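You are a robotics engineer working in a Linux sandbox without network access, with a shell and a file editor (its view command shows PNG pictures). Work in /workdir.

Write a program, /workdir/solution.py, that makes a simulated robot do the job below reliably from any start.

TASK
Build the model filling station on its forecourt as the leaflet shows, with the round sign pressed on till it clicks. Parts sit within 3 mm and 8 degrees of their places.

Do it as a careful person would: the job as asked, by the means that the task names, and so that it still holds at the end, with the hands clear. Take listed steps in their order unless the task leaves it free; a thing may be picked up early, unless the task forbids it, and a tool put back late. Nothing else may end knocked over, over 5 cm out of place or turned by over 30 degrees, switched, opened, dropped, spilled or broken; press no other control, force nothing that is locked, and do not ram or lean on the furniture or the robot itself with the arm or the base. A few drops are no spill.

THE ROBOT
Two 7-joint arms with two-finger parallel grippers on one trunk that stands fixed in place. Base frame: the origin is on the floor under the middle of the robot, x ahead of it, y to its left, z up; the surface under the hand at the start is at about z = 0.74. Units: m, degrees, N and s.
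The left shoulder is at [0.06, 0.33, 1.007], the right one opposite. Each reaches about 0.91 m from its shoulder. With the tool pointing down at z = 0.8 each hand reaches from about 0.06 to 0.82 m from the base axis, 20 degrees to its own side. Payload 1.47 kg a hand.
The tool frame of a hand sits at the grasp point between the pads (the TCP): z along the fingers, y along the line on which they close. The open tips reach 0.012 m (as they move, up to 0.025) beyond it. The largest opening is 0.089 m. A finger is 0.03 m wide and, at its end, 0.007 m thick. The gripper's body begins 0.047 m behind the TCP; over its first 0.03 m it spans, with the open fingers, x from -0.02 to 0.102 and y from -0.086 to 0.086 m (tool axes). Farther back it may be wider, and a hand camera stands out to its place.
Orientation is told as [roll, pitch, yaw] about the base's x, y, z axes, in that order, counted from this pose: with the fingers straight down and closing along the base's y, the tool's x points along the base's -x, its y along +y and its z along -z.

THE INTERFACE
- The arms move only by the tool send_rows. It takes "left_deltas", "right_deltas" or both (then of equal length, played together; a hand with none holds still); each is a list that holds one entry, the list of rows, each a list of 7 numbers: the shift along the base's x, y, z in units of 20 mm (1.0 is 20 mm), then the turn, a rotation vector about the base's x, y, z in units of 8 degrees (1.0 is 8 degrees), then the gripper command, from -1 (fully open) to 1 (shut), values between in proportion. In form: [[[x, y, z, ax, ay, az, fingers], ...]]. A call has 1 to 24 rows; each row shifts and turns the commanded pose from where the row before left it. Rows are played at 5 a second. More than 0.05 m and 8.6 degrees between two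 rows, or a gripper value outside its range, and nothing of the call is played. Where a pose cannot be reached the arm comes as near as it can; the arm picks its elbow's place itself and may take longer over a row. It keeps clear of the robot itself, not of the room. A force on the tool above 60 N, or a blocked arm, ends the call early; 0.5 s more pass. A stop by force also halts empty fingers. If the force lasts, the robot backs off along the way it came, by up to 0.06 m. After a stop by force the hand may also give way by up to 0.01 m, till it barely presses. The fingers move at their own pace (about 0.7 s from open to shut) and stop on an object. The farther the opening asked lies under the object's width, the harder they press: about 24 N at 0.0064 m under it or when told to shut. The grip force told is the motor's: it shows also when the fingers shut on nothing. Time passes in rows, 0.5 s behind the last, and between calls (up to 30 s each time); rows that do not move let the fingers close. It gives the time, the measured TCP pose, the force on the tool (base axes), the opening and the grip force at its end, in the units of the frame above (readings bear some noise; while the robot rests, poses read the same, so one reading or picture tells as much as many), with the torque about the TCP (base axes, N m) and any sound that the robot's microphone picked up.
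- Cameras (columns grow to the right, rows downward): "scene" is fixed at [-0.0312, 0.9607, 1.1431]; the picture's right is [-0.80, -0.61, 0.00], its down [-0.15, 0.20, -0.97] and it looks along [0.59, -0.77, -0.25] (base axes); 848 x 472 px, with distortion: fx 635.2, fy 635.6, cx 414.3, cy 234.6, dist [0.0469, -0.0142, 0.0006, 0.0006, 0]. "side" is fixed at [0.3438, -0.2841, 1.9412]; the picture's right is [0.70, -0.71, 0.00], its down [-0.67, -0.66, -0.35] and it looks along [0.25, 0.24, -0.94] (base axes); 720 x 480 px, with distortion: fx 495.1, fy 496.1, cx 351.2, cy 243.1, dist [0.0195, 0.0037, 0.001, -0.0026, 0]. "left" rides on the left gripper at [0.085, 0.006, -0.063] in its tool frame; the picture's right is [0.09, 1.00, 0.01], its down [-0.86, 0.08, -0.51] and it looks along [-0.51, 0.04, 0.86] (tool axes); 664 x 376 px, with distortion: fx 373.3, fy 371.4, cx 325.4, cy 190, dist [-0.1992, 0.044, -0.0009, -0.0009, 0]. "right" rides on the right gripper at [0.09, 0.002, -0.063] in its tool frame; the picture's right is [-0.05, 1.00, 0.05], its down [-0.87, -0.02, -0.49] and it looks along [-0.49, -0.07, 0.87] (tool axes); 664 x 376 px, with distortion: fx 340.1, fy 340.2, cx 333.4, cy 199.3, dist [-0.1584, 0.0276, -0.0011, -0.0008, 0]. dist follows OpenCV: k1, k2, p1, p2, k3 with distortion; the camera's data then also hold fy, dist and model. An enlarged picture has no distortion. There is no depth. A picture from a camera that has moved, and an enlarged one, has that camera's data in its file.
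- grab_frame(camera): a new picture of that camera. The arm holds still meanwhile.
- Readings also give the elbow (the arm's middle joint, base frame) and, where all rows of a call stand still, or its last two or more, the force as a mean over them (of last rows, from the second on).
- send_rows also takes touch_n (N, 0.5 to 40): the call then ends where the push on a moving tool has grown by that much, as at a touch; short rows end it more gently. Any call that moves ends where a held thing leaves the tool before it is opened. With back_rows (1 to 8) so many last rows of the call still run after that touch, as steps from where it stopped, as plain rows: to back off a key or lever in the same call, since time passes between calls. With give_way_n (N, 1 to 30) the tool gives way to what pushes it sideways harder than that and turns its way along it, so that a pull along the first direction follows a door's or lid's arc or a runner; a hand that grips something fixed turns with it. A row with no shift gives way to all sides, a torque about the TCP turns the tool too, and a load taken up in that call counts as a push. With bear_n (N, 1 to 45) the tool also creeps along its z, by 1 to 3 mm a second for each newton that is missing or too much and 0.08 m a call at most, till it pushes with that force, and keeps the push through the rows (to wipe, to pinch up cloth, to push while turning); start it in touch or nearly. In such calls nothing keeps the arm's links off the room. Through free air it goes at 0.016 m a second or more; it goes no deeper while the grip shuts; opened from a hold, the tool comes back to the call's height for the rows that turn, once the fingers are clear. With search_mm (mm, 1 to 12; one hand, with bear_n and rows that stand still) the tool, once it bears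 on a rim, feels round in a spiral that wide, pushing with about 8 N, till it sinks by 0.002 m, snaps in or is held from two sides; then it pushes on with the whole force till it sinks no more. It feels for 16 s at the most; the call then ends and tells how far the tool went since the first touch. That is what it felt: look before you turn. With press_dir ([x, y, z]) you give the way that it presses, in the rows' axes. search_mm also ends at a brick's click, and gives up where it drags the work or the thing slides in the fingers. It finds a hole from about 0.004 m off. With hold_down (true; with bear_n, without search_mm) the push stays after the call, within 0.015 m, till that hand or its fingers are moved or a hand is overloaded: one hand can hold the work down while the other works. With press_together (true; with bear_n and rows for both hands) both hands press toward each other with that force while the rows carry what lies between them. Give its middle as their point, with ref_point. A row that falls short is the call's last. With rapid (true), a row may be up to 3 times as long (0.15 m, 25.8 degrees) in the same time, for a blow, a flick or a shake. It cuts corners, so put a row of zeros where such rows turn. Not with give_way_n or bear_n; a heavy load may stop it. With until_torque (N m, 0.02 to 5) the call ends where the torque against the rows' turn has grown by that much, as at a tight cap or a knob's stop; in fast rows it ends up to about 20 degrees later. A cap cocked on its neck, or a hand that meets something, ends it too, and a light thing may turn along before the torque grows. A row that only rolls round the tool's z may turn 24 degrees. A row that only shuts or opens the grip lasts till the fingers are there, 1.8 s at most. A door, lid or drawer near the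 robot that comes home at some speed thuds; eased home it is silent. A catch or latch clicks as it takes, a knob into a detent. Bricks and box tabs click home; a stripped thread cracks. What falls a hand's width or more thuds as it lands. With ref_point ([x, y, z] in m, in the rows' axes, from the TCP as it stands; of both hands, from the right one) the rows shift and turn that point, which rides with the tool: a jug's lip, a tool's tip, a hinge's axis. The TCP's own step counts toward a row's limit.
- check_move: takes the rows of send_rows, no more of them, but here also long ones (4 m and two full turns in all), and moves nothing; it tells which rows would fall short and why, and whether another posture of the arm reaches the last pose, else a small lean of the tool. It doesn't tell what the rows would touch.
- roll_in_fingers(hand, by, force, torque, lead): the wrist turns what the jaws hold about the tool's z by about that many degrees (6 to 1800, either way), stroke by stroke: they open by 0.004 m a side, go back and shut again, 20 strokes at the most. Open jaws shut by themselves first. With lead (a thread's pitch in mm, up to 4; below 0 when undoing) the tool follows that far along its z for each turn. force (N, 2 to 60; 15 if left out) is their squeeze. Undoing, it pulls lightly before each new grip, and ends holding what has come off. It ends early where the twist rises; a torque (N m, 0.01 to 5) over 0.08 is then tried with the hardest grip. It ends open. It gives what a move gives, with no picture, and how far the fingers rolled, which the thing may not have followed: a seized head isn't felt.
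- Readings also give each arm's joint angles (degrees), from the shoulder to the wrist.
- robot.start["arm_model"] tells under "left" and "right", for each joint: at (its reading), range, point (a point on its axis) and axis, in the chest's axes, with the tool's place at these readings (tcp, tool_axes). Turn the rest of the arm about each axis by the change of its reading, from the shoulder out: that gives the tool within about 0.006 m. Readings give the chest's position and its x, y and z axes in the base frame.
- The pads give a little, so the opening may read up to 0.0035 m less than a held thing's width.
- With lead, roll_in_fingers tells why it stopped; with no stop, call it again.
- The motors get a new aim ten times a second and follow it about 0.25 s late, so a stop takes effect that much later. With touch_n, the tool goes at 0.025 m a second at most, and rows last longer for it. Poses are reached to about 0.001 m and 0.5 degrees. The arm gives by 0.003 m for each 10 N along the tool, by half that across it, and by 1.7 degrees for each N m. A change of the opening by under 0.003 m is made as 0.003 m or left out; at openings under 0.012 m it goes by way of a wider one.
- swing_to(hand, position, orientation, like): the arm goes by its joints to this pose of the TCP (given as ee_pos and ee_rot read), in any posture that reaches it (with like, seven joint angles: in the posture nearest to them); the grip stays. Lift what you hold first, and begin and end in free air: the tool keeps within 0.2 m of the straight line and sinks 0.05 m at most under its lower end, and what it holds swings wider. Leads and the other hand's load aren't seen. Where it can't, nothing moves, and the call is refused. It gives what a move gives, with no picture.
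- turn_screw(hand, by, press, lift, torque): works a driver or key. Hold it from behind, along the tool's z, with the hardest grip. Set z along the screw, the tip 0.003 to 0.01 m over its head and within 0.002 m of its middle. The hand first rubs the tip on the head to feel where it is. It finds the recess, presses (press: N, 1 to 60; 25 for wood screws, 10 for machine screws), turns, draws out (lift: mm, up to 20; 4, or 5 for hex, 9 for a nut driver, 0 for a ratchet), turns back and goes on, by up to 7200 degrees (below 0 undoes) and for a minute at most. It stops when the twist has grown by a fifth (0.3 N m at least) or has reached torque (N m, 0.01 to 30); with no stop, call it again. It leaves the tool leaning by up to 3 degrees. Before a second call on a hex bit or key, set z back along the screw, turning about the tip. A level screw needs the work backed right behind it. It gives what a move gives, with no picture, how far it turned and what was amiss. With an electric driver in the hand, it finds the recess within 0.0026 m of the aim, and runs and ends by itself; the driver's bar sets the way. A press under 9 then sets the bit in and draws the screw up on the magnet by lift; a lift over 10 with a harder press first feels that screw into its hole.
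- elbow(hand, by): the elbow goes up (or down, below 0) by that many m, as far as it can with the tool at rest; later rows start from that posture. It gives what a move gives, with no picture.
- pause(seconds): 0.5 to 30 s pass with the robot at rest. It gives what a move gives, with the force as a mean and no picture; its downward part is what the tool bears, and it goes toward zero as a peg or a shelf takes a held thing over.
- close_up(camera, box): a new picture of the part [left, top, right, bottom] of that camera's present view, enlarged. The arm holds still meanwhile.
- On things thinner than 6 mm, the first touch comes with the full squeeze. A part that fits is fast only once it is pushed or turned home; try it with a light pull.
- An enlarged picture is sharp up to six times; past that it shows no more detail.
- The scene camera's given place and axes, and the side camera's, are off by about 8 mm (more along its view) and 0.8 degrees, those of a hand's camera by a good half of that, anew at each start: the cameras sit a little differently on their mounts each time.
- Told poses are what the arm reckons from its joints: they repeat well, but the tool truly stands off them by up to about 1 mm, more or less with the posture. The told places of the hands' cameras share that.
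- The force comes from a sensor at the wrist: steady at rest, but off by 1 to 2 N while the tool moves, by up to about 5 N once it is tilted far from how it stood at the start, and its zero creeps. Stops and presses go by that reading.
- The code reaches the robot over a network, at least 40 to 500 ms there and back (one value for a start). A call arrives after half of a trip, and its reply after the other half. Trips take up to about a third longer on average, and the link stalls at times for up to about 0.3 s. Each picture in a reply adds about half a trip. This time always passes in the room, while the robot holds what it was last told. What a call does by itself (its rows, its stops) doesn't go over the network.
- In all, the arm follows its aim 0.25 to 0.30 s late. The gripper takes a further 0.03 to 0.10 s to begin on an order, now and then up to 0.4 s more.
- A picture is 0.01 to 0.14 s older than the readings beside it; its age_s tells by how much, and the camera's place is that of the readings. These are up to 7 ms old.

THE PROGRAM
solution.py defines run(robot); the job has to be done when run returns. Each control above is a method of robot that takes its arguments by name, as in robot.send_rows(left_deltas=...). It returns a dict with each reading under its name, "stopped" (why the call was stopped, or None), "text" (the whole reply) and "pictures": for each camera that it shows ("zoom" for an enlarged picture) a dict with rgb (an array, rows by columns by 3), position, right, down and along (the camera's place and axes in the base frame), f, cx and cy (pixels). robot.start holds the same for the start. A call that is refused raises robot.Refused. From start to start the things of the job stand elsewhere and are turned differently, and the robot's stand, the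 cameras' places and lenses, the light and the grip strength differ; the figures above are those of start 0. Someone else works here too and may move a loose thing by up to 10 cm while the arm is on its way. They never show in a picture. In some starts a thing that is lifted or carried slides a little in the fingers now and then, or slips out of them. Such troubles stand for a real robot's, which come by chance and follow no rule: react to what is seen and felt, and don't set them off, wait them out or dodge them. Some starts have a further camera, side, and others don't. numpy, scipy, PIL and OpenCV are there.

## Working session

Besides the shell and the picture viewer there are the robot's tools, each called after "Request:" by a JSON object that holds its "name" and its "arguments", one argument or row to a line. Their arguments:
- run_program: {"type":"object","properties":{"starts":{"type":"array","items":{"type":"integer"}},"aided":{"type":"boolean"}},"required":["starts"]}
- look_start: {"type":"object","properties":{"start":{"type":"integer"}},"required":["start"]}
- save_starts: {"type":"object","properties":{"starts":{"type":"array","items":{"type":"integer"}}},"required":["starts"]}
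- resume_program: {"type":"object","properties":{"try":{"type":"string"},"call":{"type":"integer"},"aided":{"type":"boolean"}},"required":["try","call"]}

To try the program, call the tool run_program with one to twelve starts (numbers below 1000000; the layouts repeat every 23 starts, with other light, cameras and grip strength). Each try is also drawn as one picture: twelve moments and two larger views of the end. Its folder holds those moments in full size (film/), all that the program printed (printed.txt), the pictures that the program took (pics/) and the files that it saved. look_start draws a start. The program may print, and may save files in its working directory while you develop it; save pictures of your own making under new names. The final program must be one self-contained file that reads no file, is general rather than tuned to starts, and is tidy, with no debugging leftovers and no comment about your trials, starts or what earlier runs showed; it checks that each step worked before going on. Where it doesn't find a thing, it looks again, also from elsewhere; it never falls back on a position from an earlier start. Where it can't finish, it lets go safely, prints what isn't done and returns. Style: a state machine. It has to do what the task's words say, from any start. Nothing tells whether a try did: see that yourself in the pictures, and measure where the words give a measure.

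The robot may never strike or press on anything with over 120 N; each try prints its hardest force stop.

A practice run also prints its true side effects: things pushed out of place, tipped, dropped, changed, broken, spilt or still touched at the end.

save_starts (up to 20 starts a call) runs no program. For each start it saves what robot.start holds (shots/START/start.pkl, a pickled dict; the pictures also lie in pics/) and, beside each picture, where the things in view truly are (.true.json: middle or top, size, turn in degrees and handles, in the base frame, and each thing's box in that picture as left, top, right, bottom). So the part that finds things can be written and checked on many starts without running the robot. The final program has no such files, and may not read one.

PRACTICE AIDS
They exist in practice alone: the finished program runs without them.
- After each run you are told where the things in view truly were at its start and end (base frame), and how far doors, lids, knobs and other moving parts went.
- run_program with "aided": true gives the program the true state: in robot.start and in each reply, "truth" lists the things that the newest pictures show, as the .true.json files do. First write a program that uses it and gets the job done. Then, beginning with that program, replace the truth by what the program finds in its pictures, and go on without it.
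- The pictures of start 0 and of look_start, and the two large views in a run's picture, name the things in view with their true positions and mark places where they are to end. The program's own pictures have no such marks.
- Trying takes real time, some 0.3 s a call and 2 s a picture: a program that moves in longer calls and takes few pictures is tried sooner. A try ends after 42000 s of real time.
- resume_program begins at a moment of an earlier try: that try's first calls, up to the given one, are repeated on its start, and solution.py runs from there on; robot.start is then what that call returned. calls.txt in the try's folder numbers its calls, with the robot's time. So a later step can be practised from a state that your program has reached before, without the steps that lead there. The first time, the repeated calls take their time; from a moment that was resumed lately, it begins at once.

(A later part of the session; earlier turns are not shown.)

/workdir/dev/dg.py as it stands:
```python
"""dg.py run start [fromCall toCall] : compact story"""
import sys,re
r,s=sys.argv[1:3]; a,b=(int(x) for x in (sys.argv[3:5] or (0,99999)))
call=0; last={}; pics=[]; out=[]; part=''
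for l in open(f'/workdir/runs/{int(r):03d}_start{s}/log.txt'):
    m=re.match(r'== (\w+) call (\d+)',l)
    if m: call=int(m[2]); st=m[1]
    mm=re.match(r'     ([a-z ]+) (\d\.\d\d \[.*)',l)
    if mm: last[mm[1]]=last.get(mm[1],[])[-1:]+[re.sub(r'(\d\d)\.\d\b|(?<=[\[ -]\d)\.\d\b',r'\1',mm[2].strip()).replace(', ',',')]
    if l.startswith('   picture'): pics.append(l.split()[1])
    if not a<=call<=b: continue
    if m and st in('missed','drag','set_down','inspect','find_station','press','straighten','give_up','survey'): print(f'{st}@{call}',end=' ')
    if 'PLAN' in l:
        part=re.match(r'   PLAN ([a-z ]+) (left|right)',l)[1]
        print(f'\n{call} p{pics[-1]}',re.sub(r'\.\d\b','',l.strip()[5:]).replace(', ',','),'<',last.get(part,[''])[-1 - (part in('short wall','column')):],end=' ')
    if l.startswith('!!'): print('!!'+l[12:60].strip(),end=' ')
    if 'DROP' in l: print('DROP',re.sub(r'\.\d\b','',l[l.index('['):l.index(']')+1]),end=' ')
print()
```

Request:
{"name": "run_program", "arguments": {
  "starts": [1027,1029,1030,1031,1032],
  "aided": true
}}

```text
start 1027: the program ran to its end; ended at 1107 s after 536 calls; force stops 0; side effects: none; picture: runs/050_start1027/film.png
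truly, at the start (base frame, m): shop front middle [0.78, 0.294, 0.791], turned -91.0 degrees; long shop wall middle [0.675, 0.296, 0.791], turned -91.0 degrees; short shop wall middle [0.748, 0.317, 0.791], turned -169.0 degrees; short shop wall middle [0.709, 0.261, 0.791], turned 179.0 degrees; shop roof middle [0.542, 0.361, 0.763], turned -110.0 degrees; red fuel pump middle [0.645, -0.193, 0.783], turned -143.0 degrees; green fuel pump middle [0.665, -0.213, 0.783], turned 46.0 degrees; canopy column middle [0.759, -0.178, 0.804], turned -95.0 degrees; canopy column middle [0.75, -0.209, 0.804], turned 92.0 degrees; station canopy middle [0.464, -0.243, 0.758], turned -159.0 degrees; sign pole middle [0.773, -0.282, 0.803], turned 94.0 degrees; model taxi middle [0.461, 0.242, 0.766], turned 177.0 degrees; round sign middle [0.684, -0.291, 0.76], turned 113.0 degrees
truly, at the end (base frame, m): shop front middle [0.596, 0.274, 0.791], turned 89.0 degrees; long shop wall middle [0.649, 0.297, 0.762], turned -91.0 degrees; short shop wall middle [0.727, 0.337, 0.766], turned -1.0 degrees; short shop wall middle [0.72, 0.275, 0.765], turned -1.0 degrees; shop roof middle [0.543, 0.361, 0.763], turned -110.0 degrees; red fuel pump middle [0.645, -0.193, 0.783], turned -143.0 degrees; green fuel pump middle [0.665, -0.213, 0.783], turned 46.0 degrees; canopy column middle [0.759, -0.178, 0.804], turned -95.0 degrees; canopy column middle [0.75, -0.209, 0.804], turned 92.0 degrees; station canopy middle [0.464, -0.242, 0.758], turned -159.0 degrees; sign pole middle [0.773, -0.282, 0.803], turned 94.0 degrees; model taxi middle [0.462, 0.242, 0.766], turned 177.0 degrees; round sign middle [0.685, -0.291, 0.76], turned 113.0 degrees; plaster forecourt middle [0.619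, 0.036, 0.763], turned -91.0 degrees; blue project board middle [0.649, 0.035, 0.755], turned -91.0 degrees
bring: dropped short wall
take: the hand met something on its way to the short wall
Not done: short wall, short wall, long wall, shop front, roof, red pump, green pump, column, column, canopy, pole, sign, taxi, click of the sign
goals shop fr 653,-47,798; long wa 697,-48,798; short w 676,4,798; short w 674,-98,798; roof 675,-47,841; red pum 608,96,795; green p 608,56,795; column 609,136,810; column 607,16,810; canopy 608,76,862; pole 554,-81,807; taxi 554,77,785; sign 554,-81,878; F [619.1, 35.9, 769.5]
robot 1107 s real 1965 s calls 536 pics 111 MB 713

start 1029: the program ran to its end; ended at 2104 s after 923 calls; force stops 0; side effects: none; picture: runs/050_start1029/film.png
truly, at the start (base frame, m): shop front middle [0.77, 0.29, 0.793], turned -91.0 degrees; long shop wall middle [0.665, 0.291, 0.793], turned -91.0 degrees; short shop wall middle [0.718, 0.331, 0.793], turned 179.0 degrees; short shop wall middle [0.717, 0.251, 0.793], turned 179.0 degrees; shop roof middle [0.537, 0.367, 0.764], turned -13.0 degrees; red fuel pump middle [0.652, -0.172, 0.784], turned -160.0 degrees; green fuel pump middle [0.651, -0.262, 0.784], turned 78.0 degrees; canopy column middle [0.733, -0.176, 0.805], turned -26.0 degrees; canopy column middle [0.755, -0.237, 0.805], turned 89.0 degrees; station canopy middle [0.502, -0.221, 0.761], turned 92.0 degrees; sign pole middle [0.771, -0.276, 0.805], turned 99.0 degrees; model taxi middle [0.432, 0.244, 0.764], turned 170.0 degrees; round sign middle [0.709, -0.218, 0.761], turned -140.0 degrees
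truly, at the end (base frame, m): shop front middle [0.647, -0.053, 0.799], turned -91.0 degrees; long shop wall middle [0.691, -0.054, 0.799], turned 89.0 degrees; short shop wall middle [0.67, -0.002, 0.799], turned -90.0 degrees; short shop wall middle [0.669, -0.104, 0.799], turned 90.0 degrees; shop roof middle [0.669, -0.053, 0.842], turned 89.0 degrees; red fuel pump middle [0.6, 0.089, 0.796], turned -90.0 degrees; green fuel pump middle [0.599, 0.049, 0.796], turned 90.0 degrees; canopy column middle [0.6, 0.129, 0.811], turned 90.0 degrees; canopy column middle [0.599, 0.009, 0.811], turned 0.0 degrees; station canopy middle [0.6, 0.069, 0.863], turned 89.0 degrees; sign pole middle [0.549, -0.089, 0.809], turned 90.0 degrees; model taxi middle [0.547, 0.068, 0.785], turned -91.0 degrees; round sign middle [0.549, -0.089, 0.879], turned 90.0 degrees
bring: dropped shop front
bring: dropped roof
bring: dropped red pump
bring: dropped green pump
bring: dropped canopy
bring: dropped sign
The filling station is built.
goals shop fr 647,-54,798; long wa 691,-54,798; short w 669,-3,798; short w 668,-105,798; roof 669,-54,841; red pum 600,89,796; green p 600,49,796; column 600,129,810; column 599,9,810; canopy 600,69,862; pole 549,-89,808; taxi 546,69,786; sign 549,-89,878; F [611.4, 28.6, 770.1]
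robot 2104 s real 3013 s calls 923 pics 211 MB 715

start 1030: the program ran to its end; ended at 2117 s after 1032 calls; force stops 0; side effects: none; picture: runs/050_start1030/film.png
truly, at the start (base frame, m): shop front middle [0.49, -0.228, 0.793], turned -99.0 degrees; long shop wall middle [0.594, -0.243, 0.793], turned -99.0 degrees; short shop wall middle [0.556, -0.261, 0.793], turned -6.0 degrees; short shop wall middle [0.533, -0.173, 0.793], turned 150.0 degrees; shop roof middle [0.684, -0.234, 0.765], turned 29.0 degrees; red fuel pump middle [0.684, 0.273, 0.785], turned -103.0 degrees; green fuel pump middle [0.68, 0.229, 0.785], turned -81.0 degrees; canopy column middle [0.584, 0.213, 0.806], turned 174.0 degrees; canopy column middle [0.578, 0.292, 0.806], turned -99.0 degrees; station canopy middle [0.814, 0.337, 0.761], turned -176.0 degrees; sign pole middle [0.61, 0.357, 0.805], turned -91.0 degrees; model taxi middle [0.856, -0.265, 0.764], turned 109.0 degrees; round sign middle [0.624, 0.313, 0.762], turned 48.0 degrees; club t-shirt middle [0.383, 0.019, 0.784], its own corners (two of the hem, then the upper outer ends) [[0.401, 0.099, 0.749], [0.407, 0.016, 0.749], [0.285, 0.015, 0.75], [0.459, 0.068, 0.752]], the middle of its top edge [0.319, -0.065, 0.749], 17% lying open; model filling station leaflet middle [0.454, 0.412, 0.88], turned 81.0 degrees
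truly, at the end (base frame, m): shop front middle [0.658, 0.095, 0.799], turned 81.0 degrees; long shop wall middle [0.615, 0.102, 0.799], turned 81.0 degrees; short shop wall middle [0.644, 0.149, 0.799], turned -98.0 degrees; short shop wall middle [0.628, 0.048, 0.799], turned 82.0 degrees; shop roof middle [0.637, 0.099, 0.843], turned 82.0 degrees; red fuel pump middle [0.685, -0.053, 0.797], turned 81.0 degrees; green fuel pump middle [0.691, -0.013, 0.797], turned -99.0 degrees; canopy column middle [0.697, 0.026, 0.812], turned 81.0 degrees; canopy column middle [0.679, -0.092, 0.812], turned 171.0 degrees; station canopy middle [0.688, -0.033, 0.863], turned 81.0 degrees; sign pole middle [0.809, 0.254, 0.759], turned 170.0 degrees; model taxi middle [0.856, -0.265, 0.764], turned 109.0 degrees; round sign middle [0.624, 0.312, 0.762], turned 48.0 degrees; model filling station leaflet middle [0.454, 0.412, 0.88], turned 81.0 degrees
bring: dropped short wall
bring: dropped long wall
bring: dropped green pump
bring: dropped column
bring: dropped pole
take: the pole is not between the fingers
drag: there is no way to get at the pole
drag: there is no way to get at the pole
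Not done: pole, sign, taxi, click of the sign
goals shop fr 659,94,799; long wa 615,101,799; short w 629,47,799; short w 645,148,799; roof 637,98,842; red pum 685,-53,797; green p 691,-14,797; column 679,-93,811; column 697,26,811; canopy 688,-34,863; pole 761,115,809; taxi 741,-42,787; sign 761,115,879; F [682.1, 7.8, 771.2]
robot 2117 s real 3179 s calls 1032 pics 255 MB 717

start 1031: the program ran to its end; ended at 3610 s after 1591 calls; force stops 0; side effects: none; picture: runs/050_start1031/film.png
truly, at the start (base frame, m): shop front middle [0.646, -0.296, 0.779], turned -96.0 degrees; long shop wall middle [0.511, -0.258, 0.779], turned -98.0 degrees; short shop wall middle [0.574, -0.311, 0.779], turned -6.0 degrees; short shop wall middle [0.584, -0.232, 0.779], turned -7.0 degrees; shop roof middle [0.72, -0.258, 0.751], turned -108.0 degrees; red fuel pump middle [0.693, 0.164, 0.771], turned -30.0 degrees; green fuel pump middle [0.689, 0.256, 0.771], turned 139.0 degrees; canopy column middle [0.591, 0.226, 0.792], turned 164.0 degrees; canopy column middle [0.619, 0.266, 0.792], turned 111.0 degrees; station canopy middle [0.824, 0.246, 0.747], turned -41.0 degrees; sign pole middle [0.604, 0.312, 0.791], turned -97.0 degrees; model taxi middle [0.919, -0.254, 0.75], turned -136.0 degrees; round sign middle [0.636, 0.222, 0.748], turned 149.0 degrees; model filling station leaflet middle [0.469, 0.373, 0.866], turned 83.0 degrees; club t-shirt middle [0.412, -0.022, 0.77], its own corners (two of the hem, then the upper outer ends) [[0.427, 0.058, 0.735], [0.436, -0.024, 0.735], [0.314, -0.029, 0.737], [0.486, 0.029, 0.738]], the middle of its top edge [0.35, -0.108, 0.735], 17% lying open; blue project board middle [0.681, -0.019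, 0.743], turned 83.0 degrees
truly, at the end (base frame, m): shop front middle [0.684, 0.063, 0.785], turned 83.0 degrees; long shop wall middle [0.641, 0.068, 0.785], turned -97.0 degrees; short shop wall middle [0.668, 0.116, 0.785], turned 83.0 degrees; short shop wall middle [0.656, 0.015, 0.785], turned 83.0 degrees; shop roof middle [0.663, 0.065, 0.829], turned -97.0 degrees; red fuel pump middle [0.716, -0.083, 0.783], turned -97.0 degrees; green fuel pump middle [0.72, -0.044, 0.783], turned -97.0 degrees; canopy column middle [0.725, -0.004, 0.798], turned 173.0 degrees; canopy column middle [0.711, -0.123, 0.798], turned -7.0 degrees; station canopy middle [0.719, -0.064, 0.849], turned -97.0 degrees; sign pole middle [0.786, 0.088, 0.795], turned 83.0 degrees; model taxi middle [0.772, -0.069, 0.772], turned 83.0 degrees; round sign middle [0.786, 0.088, 0.866], turned 84.0 degrees; model filling station leaflet middle [0.469, 0.373, 0.866], turned 83.0 degrees
bring: dropped short wall
bring: dropped shop front
bring: dropped roof
bring: dropped red pump
bring: stopped (left hand): the held thing left the tool; the commanded pose is now the measured one
choose: the red pump is not to be seen
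bring: dropped green pump
bring: dropped column
bring: dropped canopy
drag: there is no way to get at the canopy
drag: there is no way to get at the canopy
drag: there is no way to get at the canopy
drag: there is no way to get at the canopy
The filling station is built.
goals shop fr 684,63,785; long wa 641,68,785; short w 657,15,785; short w 668,117,785; roof 662,66,828; red pum 716,-83,783; green p 720,-43,783; column 711,-123,797; column 725,-4,797; canopy 718,-63,849; pole 786,88,795; taxi 772,-69,773; sign 786,88,865; F [710.7, -22.2, 757.2]
robot 3610 s real 4928 s calls 1591 pics 386 MB 733

start 1032: the program ran to its end; ended at 1886 s after 940 calls; force stops 0; side effects: none; picture: runs/050_start1032/film.png
truly, at the start (base frame, m): shop front middle [0.632, 0.482, 0.779], turned 99.0 degrees; long shop wall middle [0.736, 0.498, 0.779], turned 99.0 degrees; short shop wall middle [0.662, 0.531, 0.779], turned -172.0 degrees; short shop wall middle [0.673, 0.452, 0.779], turned -166.0 degrees; shop roof middle [0.542, 0.471, 0.751], turned 95.0 degrees; red fuel pump middle [0.692, -0.019, 0.771], turned 117.0 degrees; green fuel pump middle [0.688, 0.018, 0.771], turned 118.0 degrees; canopy column middle [0.778, 0.031, 0.792], turned 10.0 degrees; canopy column middle [0.811, -0.004, 0.792], turned 107.0 degrees; station canopy middle [0.555, -0.142, 0.747], turned -132.0 degrees; sign pole middle [0.809, -0.052, 0.791], turned -55.0 degrees; model taxi middle [0.448, 0.468, 0.754], turned 147.0 degrees; round sign middle [0.687, -0.079, 0.748], turned -156.0 degrees
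truly, at the end (base frame, m): shop front middle [0.671, 0.14, 0.785], turned -81.0 degrees; long shop wall middle [0.714, 0.146, 0.785], turned -81.0 degrees; short shop wall middle [0.685, 0.193, 0.785], turned -81.0 degrees; short shop wall middle [0.701, 0.092, 0.785], turned 99.0 degrees; shop roof middle [0.693, 0.142, 0.829], turned 99.0 degrees; red fuel pump middle [0.601, 0.273, 0.783], turned -81.0 degrees; green fuel pump middle [0.607, 0.232, 0.783], turned -81.0 degrees; canopy column middle [0.595, 0.312, 0.798], turned 99.0 degrees; canopy column middle [0.614, 0.193, 0.798], turned 99.0 degrees; station canopy middle [0.604, 0.252, 0.849], turned 99.0 degrees; sign pole middle [0.579, 0.089, 0.795], turned -81.0 degrees; model taxi middle [0.552, 0.245, 0.772], turned -81.0 degrees; round sign middle [0.579, 0.089, 0.866], turned 98.0 degrees
bring: dropped shop front
bring: dropped roof
bring: dropped green pump
bring: dropped canopy
bring: dropped sign
The filling station is built.
goals shop fr 671,139,786; long wa 714,146,786; short w 685,193,786; short w 700,93,786; roof 692,143,829; red pum 601,272,783; green p 607,233,783; column 595,312,798; column 614,193,798; canopy 604,253,850; pole 580,89,795; taxi 551,244,774; sign 580,89,866; F [622.4, 214.9, 757.7]
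robot 1886 s real 2932 s calls 940 pics 213 MB 725
```

```bash
cd /workdir; python3 dev/dg.py 50 1027 | cut -c1-250; python3 dev/dg.py 50 1030 780 1100 | cut -c1-300; python3 dev/dg.py 50 1031 | cut -c1-200
```

```text
survey@53 
85 p28 short wall left w8 tilt 10/10 [-1,0,78] [180,-10,0] < ['0.80 [709,261,753] [0,-0,89]', '0.76 [748,317,753] [-0,-0,100]'] DROP [-222, 109, 30] !!dropped short wall') survey@111 
129 p39 short wall left w35 tilt 12/20 [-0,6,57] [180,-20,-90] < ['0.37 [633,109,787] [101,-45,-17]', '0.29 [787,314,753] [7,1,89]'] !!the hand met something on its way to the short w survey@143 
162 p50 short wall left w8 tilt 1/0 [-0,0,91] [180,0,0] STAGE < ['0.47 [778,257,754] [12,-0,88]', '0.27 [795,303,751] [0,-0,88]'] 
200 p58 short wall left w8 tilt 10/10 [0,0,67] [180,-10,0] < ['0.74 [558,-167,753] [0,-0,-2]', '0.65 [483,-163,753] [-0,-0,-2]'] missed@236 missed@251 missed@266 
282 p70 short wall left w8 tilt 3/10 [0,0,67] [180,-10,0] < ['0.65 [483,-163,753] [-0,-0,-2]', '0.50 [615,252,757] [-0,-6,-90]'] missed@320 missed@331 missed@342 
363 p84 short wall left w8 tilt 10/10 [0,0,67] [180,-10,0] < ['0.50 [615,252,757] [-0,-6,-90]', '0.64 [616,336,753] [-0,-0,-90]'] missed@397 missed@408 missed@419 
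440 p96 short wall left w8 tilt 10/10 [0,0,67] [180,-10,0] < ['0.64 [616,336,753] [-0,-0,-90]', '0.60 [615,256,754] [0,0,-91]'] missed@486 missed@497 missed@508 
527 p110 short wall left w8 tilt 9/10 [0,0,67] [180,-10,0] < ['0.60 [615,256,754] [0,0,-91]', '0.56 [597,313,753] [-0,-1,89]'] 

793 p180 pole left w12 tilt 10/10 [-0,14,91] [180,-10,-90] < ['0.68 [610,356,755] [-0,-0,86]'] DROP [150, -41, 51] !!dropped pole') survey@818 
835 p191 pole left w12 tilt 1/0 [-0,24,77] [90,90,0] STAGE < ['0.84 [787,268,758] [90,-0,-37]'] 
865 p197 pole left w12 tilt 20/70 [0,-27,86] [180,70,-90] STAGE < ['0.83 [706,227,759] [90,-0,171]'] !!the pole is not between the fingers') survey@884 drag@910 !!there is no way to get at the pole') survey@912 
953 p227 pole left w12 tilt 21/20 [0,-4,106] [180,-20,-90] < ['0.38 [693,363,747] [-1,0,90]'] drag@973 !!there is no way to get at the pole') survey@975 
1013 p250 pole left w12 tilt 33/30 [-0,8,80] [180,-30,-90] < ['0.41 [765,354,747] [-3,1,153]'] drag@1032 
survey@48 
80 p28 short wall right w8 tilt 10/10 [-0,0,67] [180,-10,180] < ['0.75 [575,-310,741] [-0,-0,83]', '0.72 [584,-231,741] [-0,-0,83]'] 
117 p36 short wall right w8 tilt 20/20 [9,0,64] [180,-20,180] < ['0.72 [584,-231,741] [-0,-0,83]', '0.66 [574,-310,741] [0,-0,84]'] DROP [122, 78, 74] !!dropped short wall') survey@142 
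160 p47 short wall left w8 tilt 1/0 [18,0,59] [0,-90,0] STAGE < ['0.33 [607,264,863] [-170,-54,-68]', '0.54 [669,108,774] [116,-88,54]'] 
188 p52 short wall right w8 tilt 50/40 [15,0,89] [180,40,0] < ['0.54 [669,108,774] [116,-88,54]', '0.82 [540,-55,758] [162,-89,-49]'] 
232 p60 long wall left w8 tilt 20/20 [9,0,64] [180,-20,180] < ['0.89 [511,-257,741] [-0,0,81]'] 
273 p68 shop front right w8 tilt 40/40 [-5,0,76] [180,-40,0] < ['0.89 [646,-294,740] [-0,-0,-96]'] DROP [-23, 54, 103] !!dropped shop front') survey@302 
321 p79 shop front right w76 tilt 22/70 [4,19,38] [-90,-0,-160] STAGE < ['0.93 [688,-80,764] [90,-2,-25]'] 
355 p85 shop front right w8 tilt 60/30 [-13,-0,72] [180,-30,0] < ['0.79 [675,-199,796] [73,89,-113]'] 
403 p93 shop front left w8 tilt 0/0 [11,0,88] [180,0,180] < ['0.97 [558,-25,741] [0,-0,83]'] 
450 p101 roof right w57 tilt 10/10 [-14,-0,27] [180,-10,0] < ['0.70 [720,-257,741] [0,-0,72]'] DROP [-215, -38, 12] !!dropped roof') survey@475 
494 p112 roof right w57 tilt 10/10 [-14,-0,27] [180,-10,0] < ['0.86 [724,-240,741] [0,0,72]'] 
525 p120 red pump right w20 tilt 30/30 [0,3,67] [180,-30,-90] < ['0.42 [692,164,740] [0,-0,150]'] DROP [151, -1, 109] !!dropped red pump') survey@556 
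577 p131 red pump left w20 tilt 9/10 [-0,23,15] [0,-80,90] STAGE < ['0.75 [756,152,748] [91,-2,155]'] !!stopped (left hand): the held thing left the too survey@601 !!the red pump is not to be seen') s
672 p161 red pump right w20 tilt 20/70 [-0,24,37] [180,-70,-90] STAGE < ['0.70 [563,-201,748] [90,0,120]'] 
705 p167 red pump right w14 tilt 10/10 [-1,0,48] [180,-10,0] < ['0.68 [744,-348,741] [0,0,113]'] 
740 p175 green pump left w20 tilt 20/20 [0,-1,67] [180,-20,-90] < ['0.57 [689,257,741] [0,-0,136]'] DROP [276, 38, 49] !!dropped green pump') survey@766 
786 p186 green pump left w20 tilt 0/0 [-0,22,29] [90,-90,0] STAGE < ['0.76 [700,245,748] [90,0,28]'] 
818 p192 green pump right w20 tilt 30/60 [-0,24,41] [180,-60,-90] STAGE < ['0.79 [537,-98,748] [90,-0,22]'] 
849 p198 green pump right w14 tilt 20/20 [-3,0,48] [180,-20,0] < ['0.74 [574,-67,741] [-0,0,172]'] 
887 p206 column right w12 tilt 20/20 [-9,-0,68] [180,-20,0] < ['0.56 [618,266,741] [0,-0,22]', '0.53 [590,226,741] [0,0,73]'] DROP [-89, -33, 70] !!dropped column') survey@917 
936 p217 column left w12 tilt 40/40 [-0,22,99] [180,-40,-90] < ['0.53 [733,-118,757] [-0,0,-6]', '0.45 [618,266,741] [0,-0,20]'] 
974 p225 column left w12 tilt 30/30 [0,-1,109] [180,-30,-90] < ['0.45 [618,266,741] [0,-0,20]', '0.59 [733,-118,758] [-0,0,-6]'] 
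990 p229 column left w12 tilt 30/30 [0,-1,109] [180,-30,-90] < ['0.59 [733,-118,758] [-0,0,-6]', '0.55 [733,-119,757] [-0,0,83]'] 
1031 p237 canopy left w54 tilt 40/40 [33,0,30] [180,-40,180] < ['0.69 [824,246,740] [-1,-0,138]'] DROP [137, -90, 64] !!dropped canopy') survey@1059 drag@1086 !!there is no way to get at the canopy') 
1299 p324 canopy left w54 tilt 42/40 [35,0,32] [180,-40,180] < ['0.48 [799,81,756] [-1,1,108]'] inspect@1333 
1346 p336 canopy right w54 tilt 30/30 [2,0,4] [180,-30,0] < ['0.56 [718,-63,847] [-0,-0,83]'] 
1381 p346 pole left w12 tilt 30/30 [0,-5,101] [180,30,90] < ['0.46 [603,312,752] [0,0,79]'] 
1430 p356 sign left w44 tilt 25/69 [0,25,29] [-132,-58,-132] < ['0.76 [622,200,748] [92,-0,148]'] 
1467 p364 taxi right w42 tilt 60/60 [41,0,27] [180,-60,180] STAGE < ['0.74 [919,-253,733] [0,-0,-135]'] 
1504 p370 taxi right w42 tilt 1/0 [11,0,28] [180,0,180] STAGE < ['0.70 [748,-309,741] [-0,0,143]'] 
1538 p376 taxi right w42 tilt 60/60 [-55,0,35] [180,-60,0] < ['0.80 [729,-286,741] [0,-0,53]'] inspect@1575 
```

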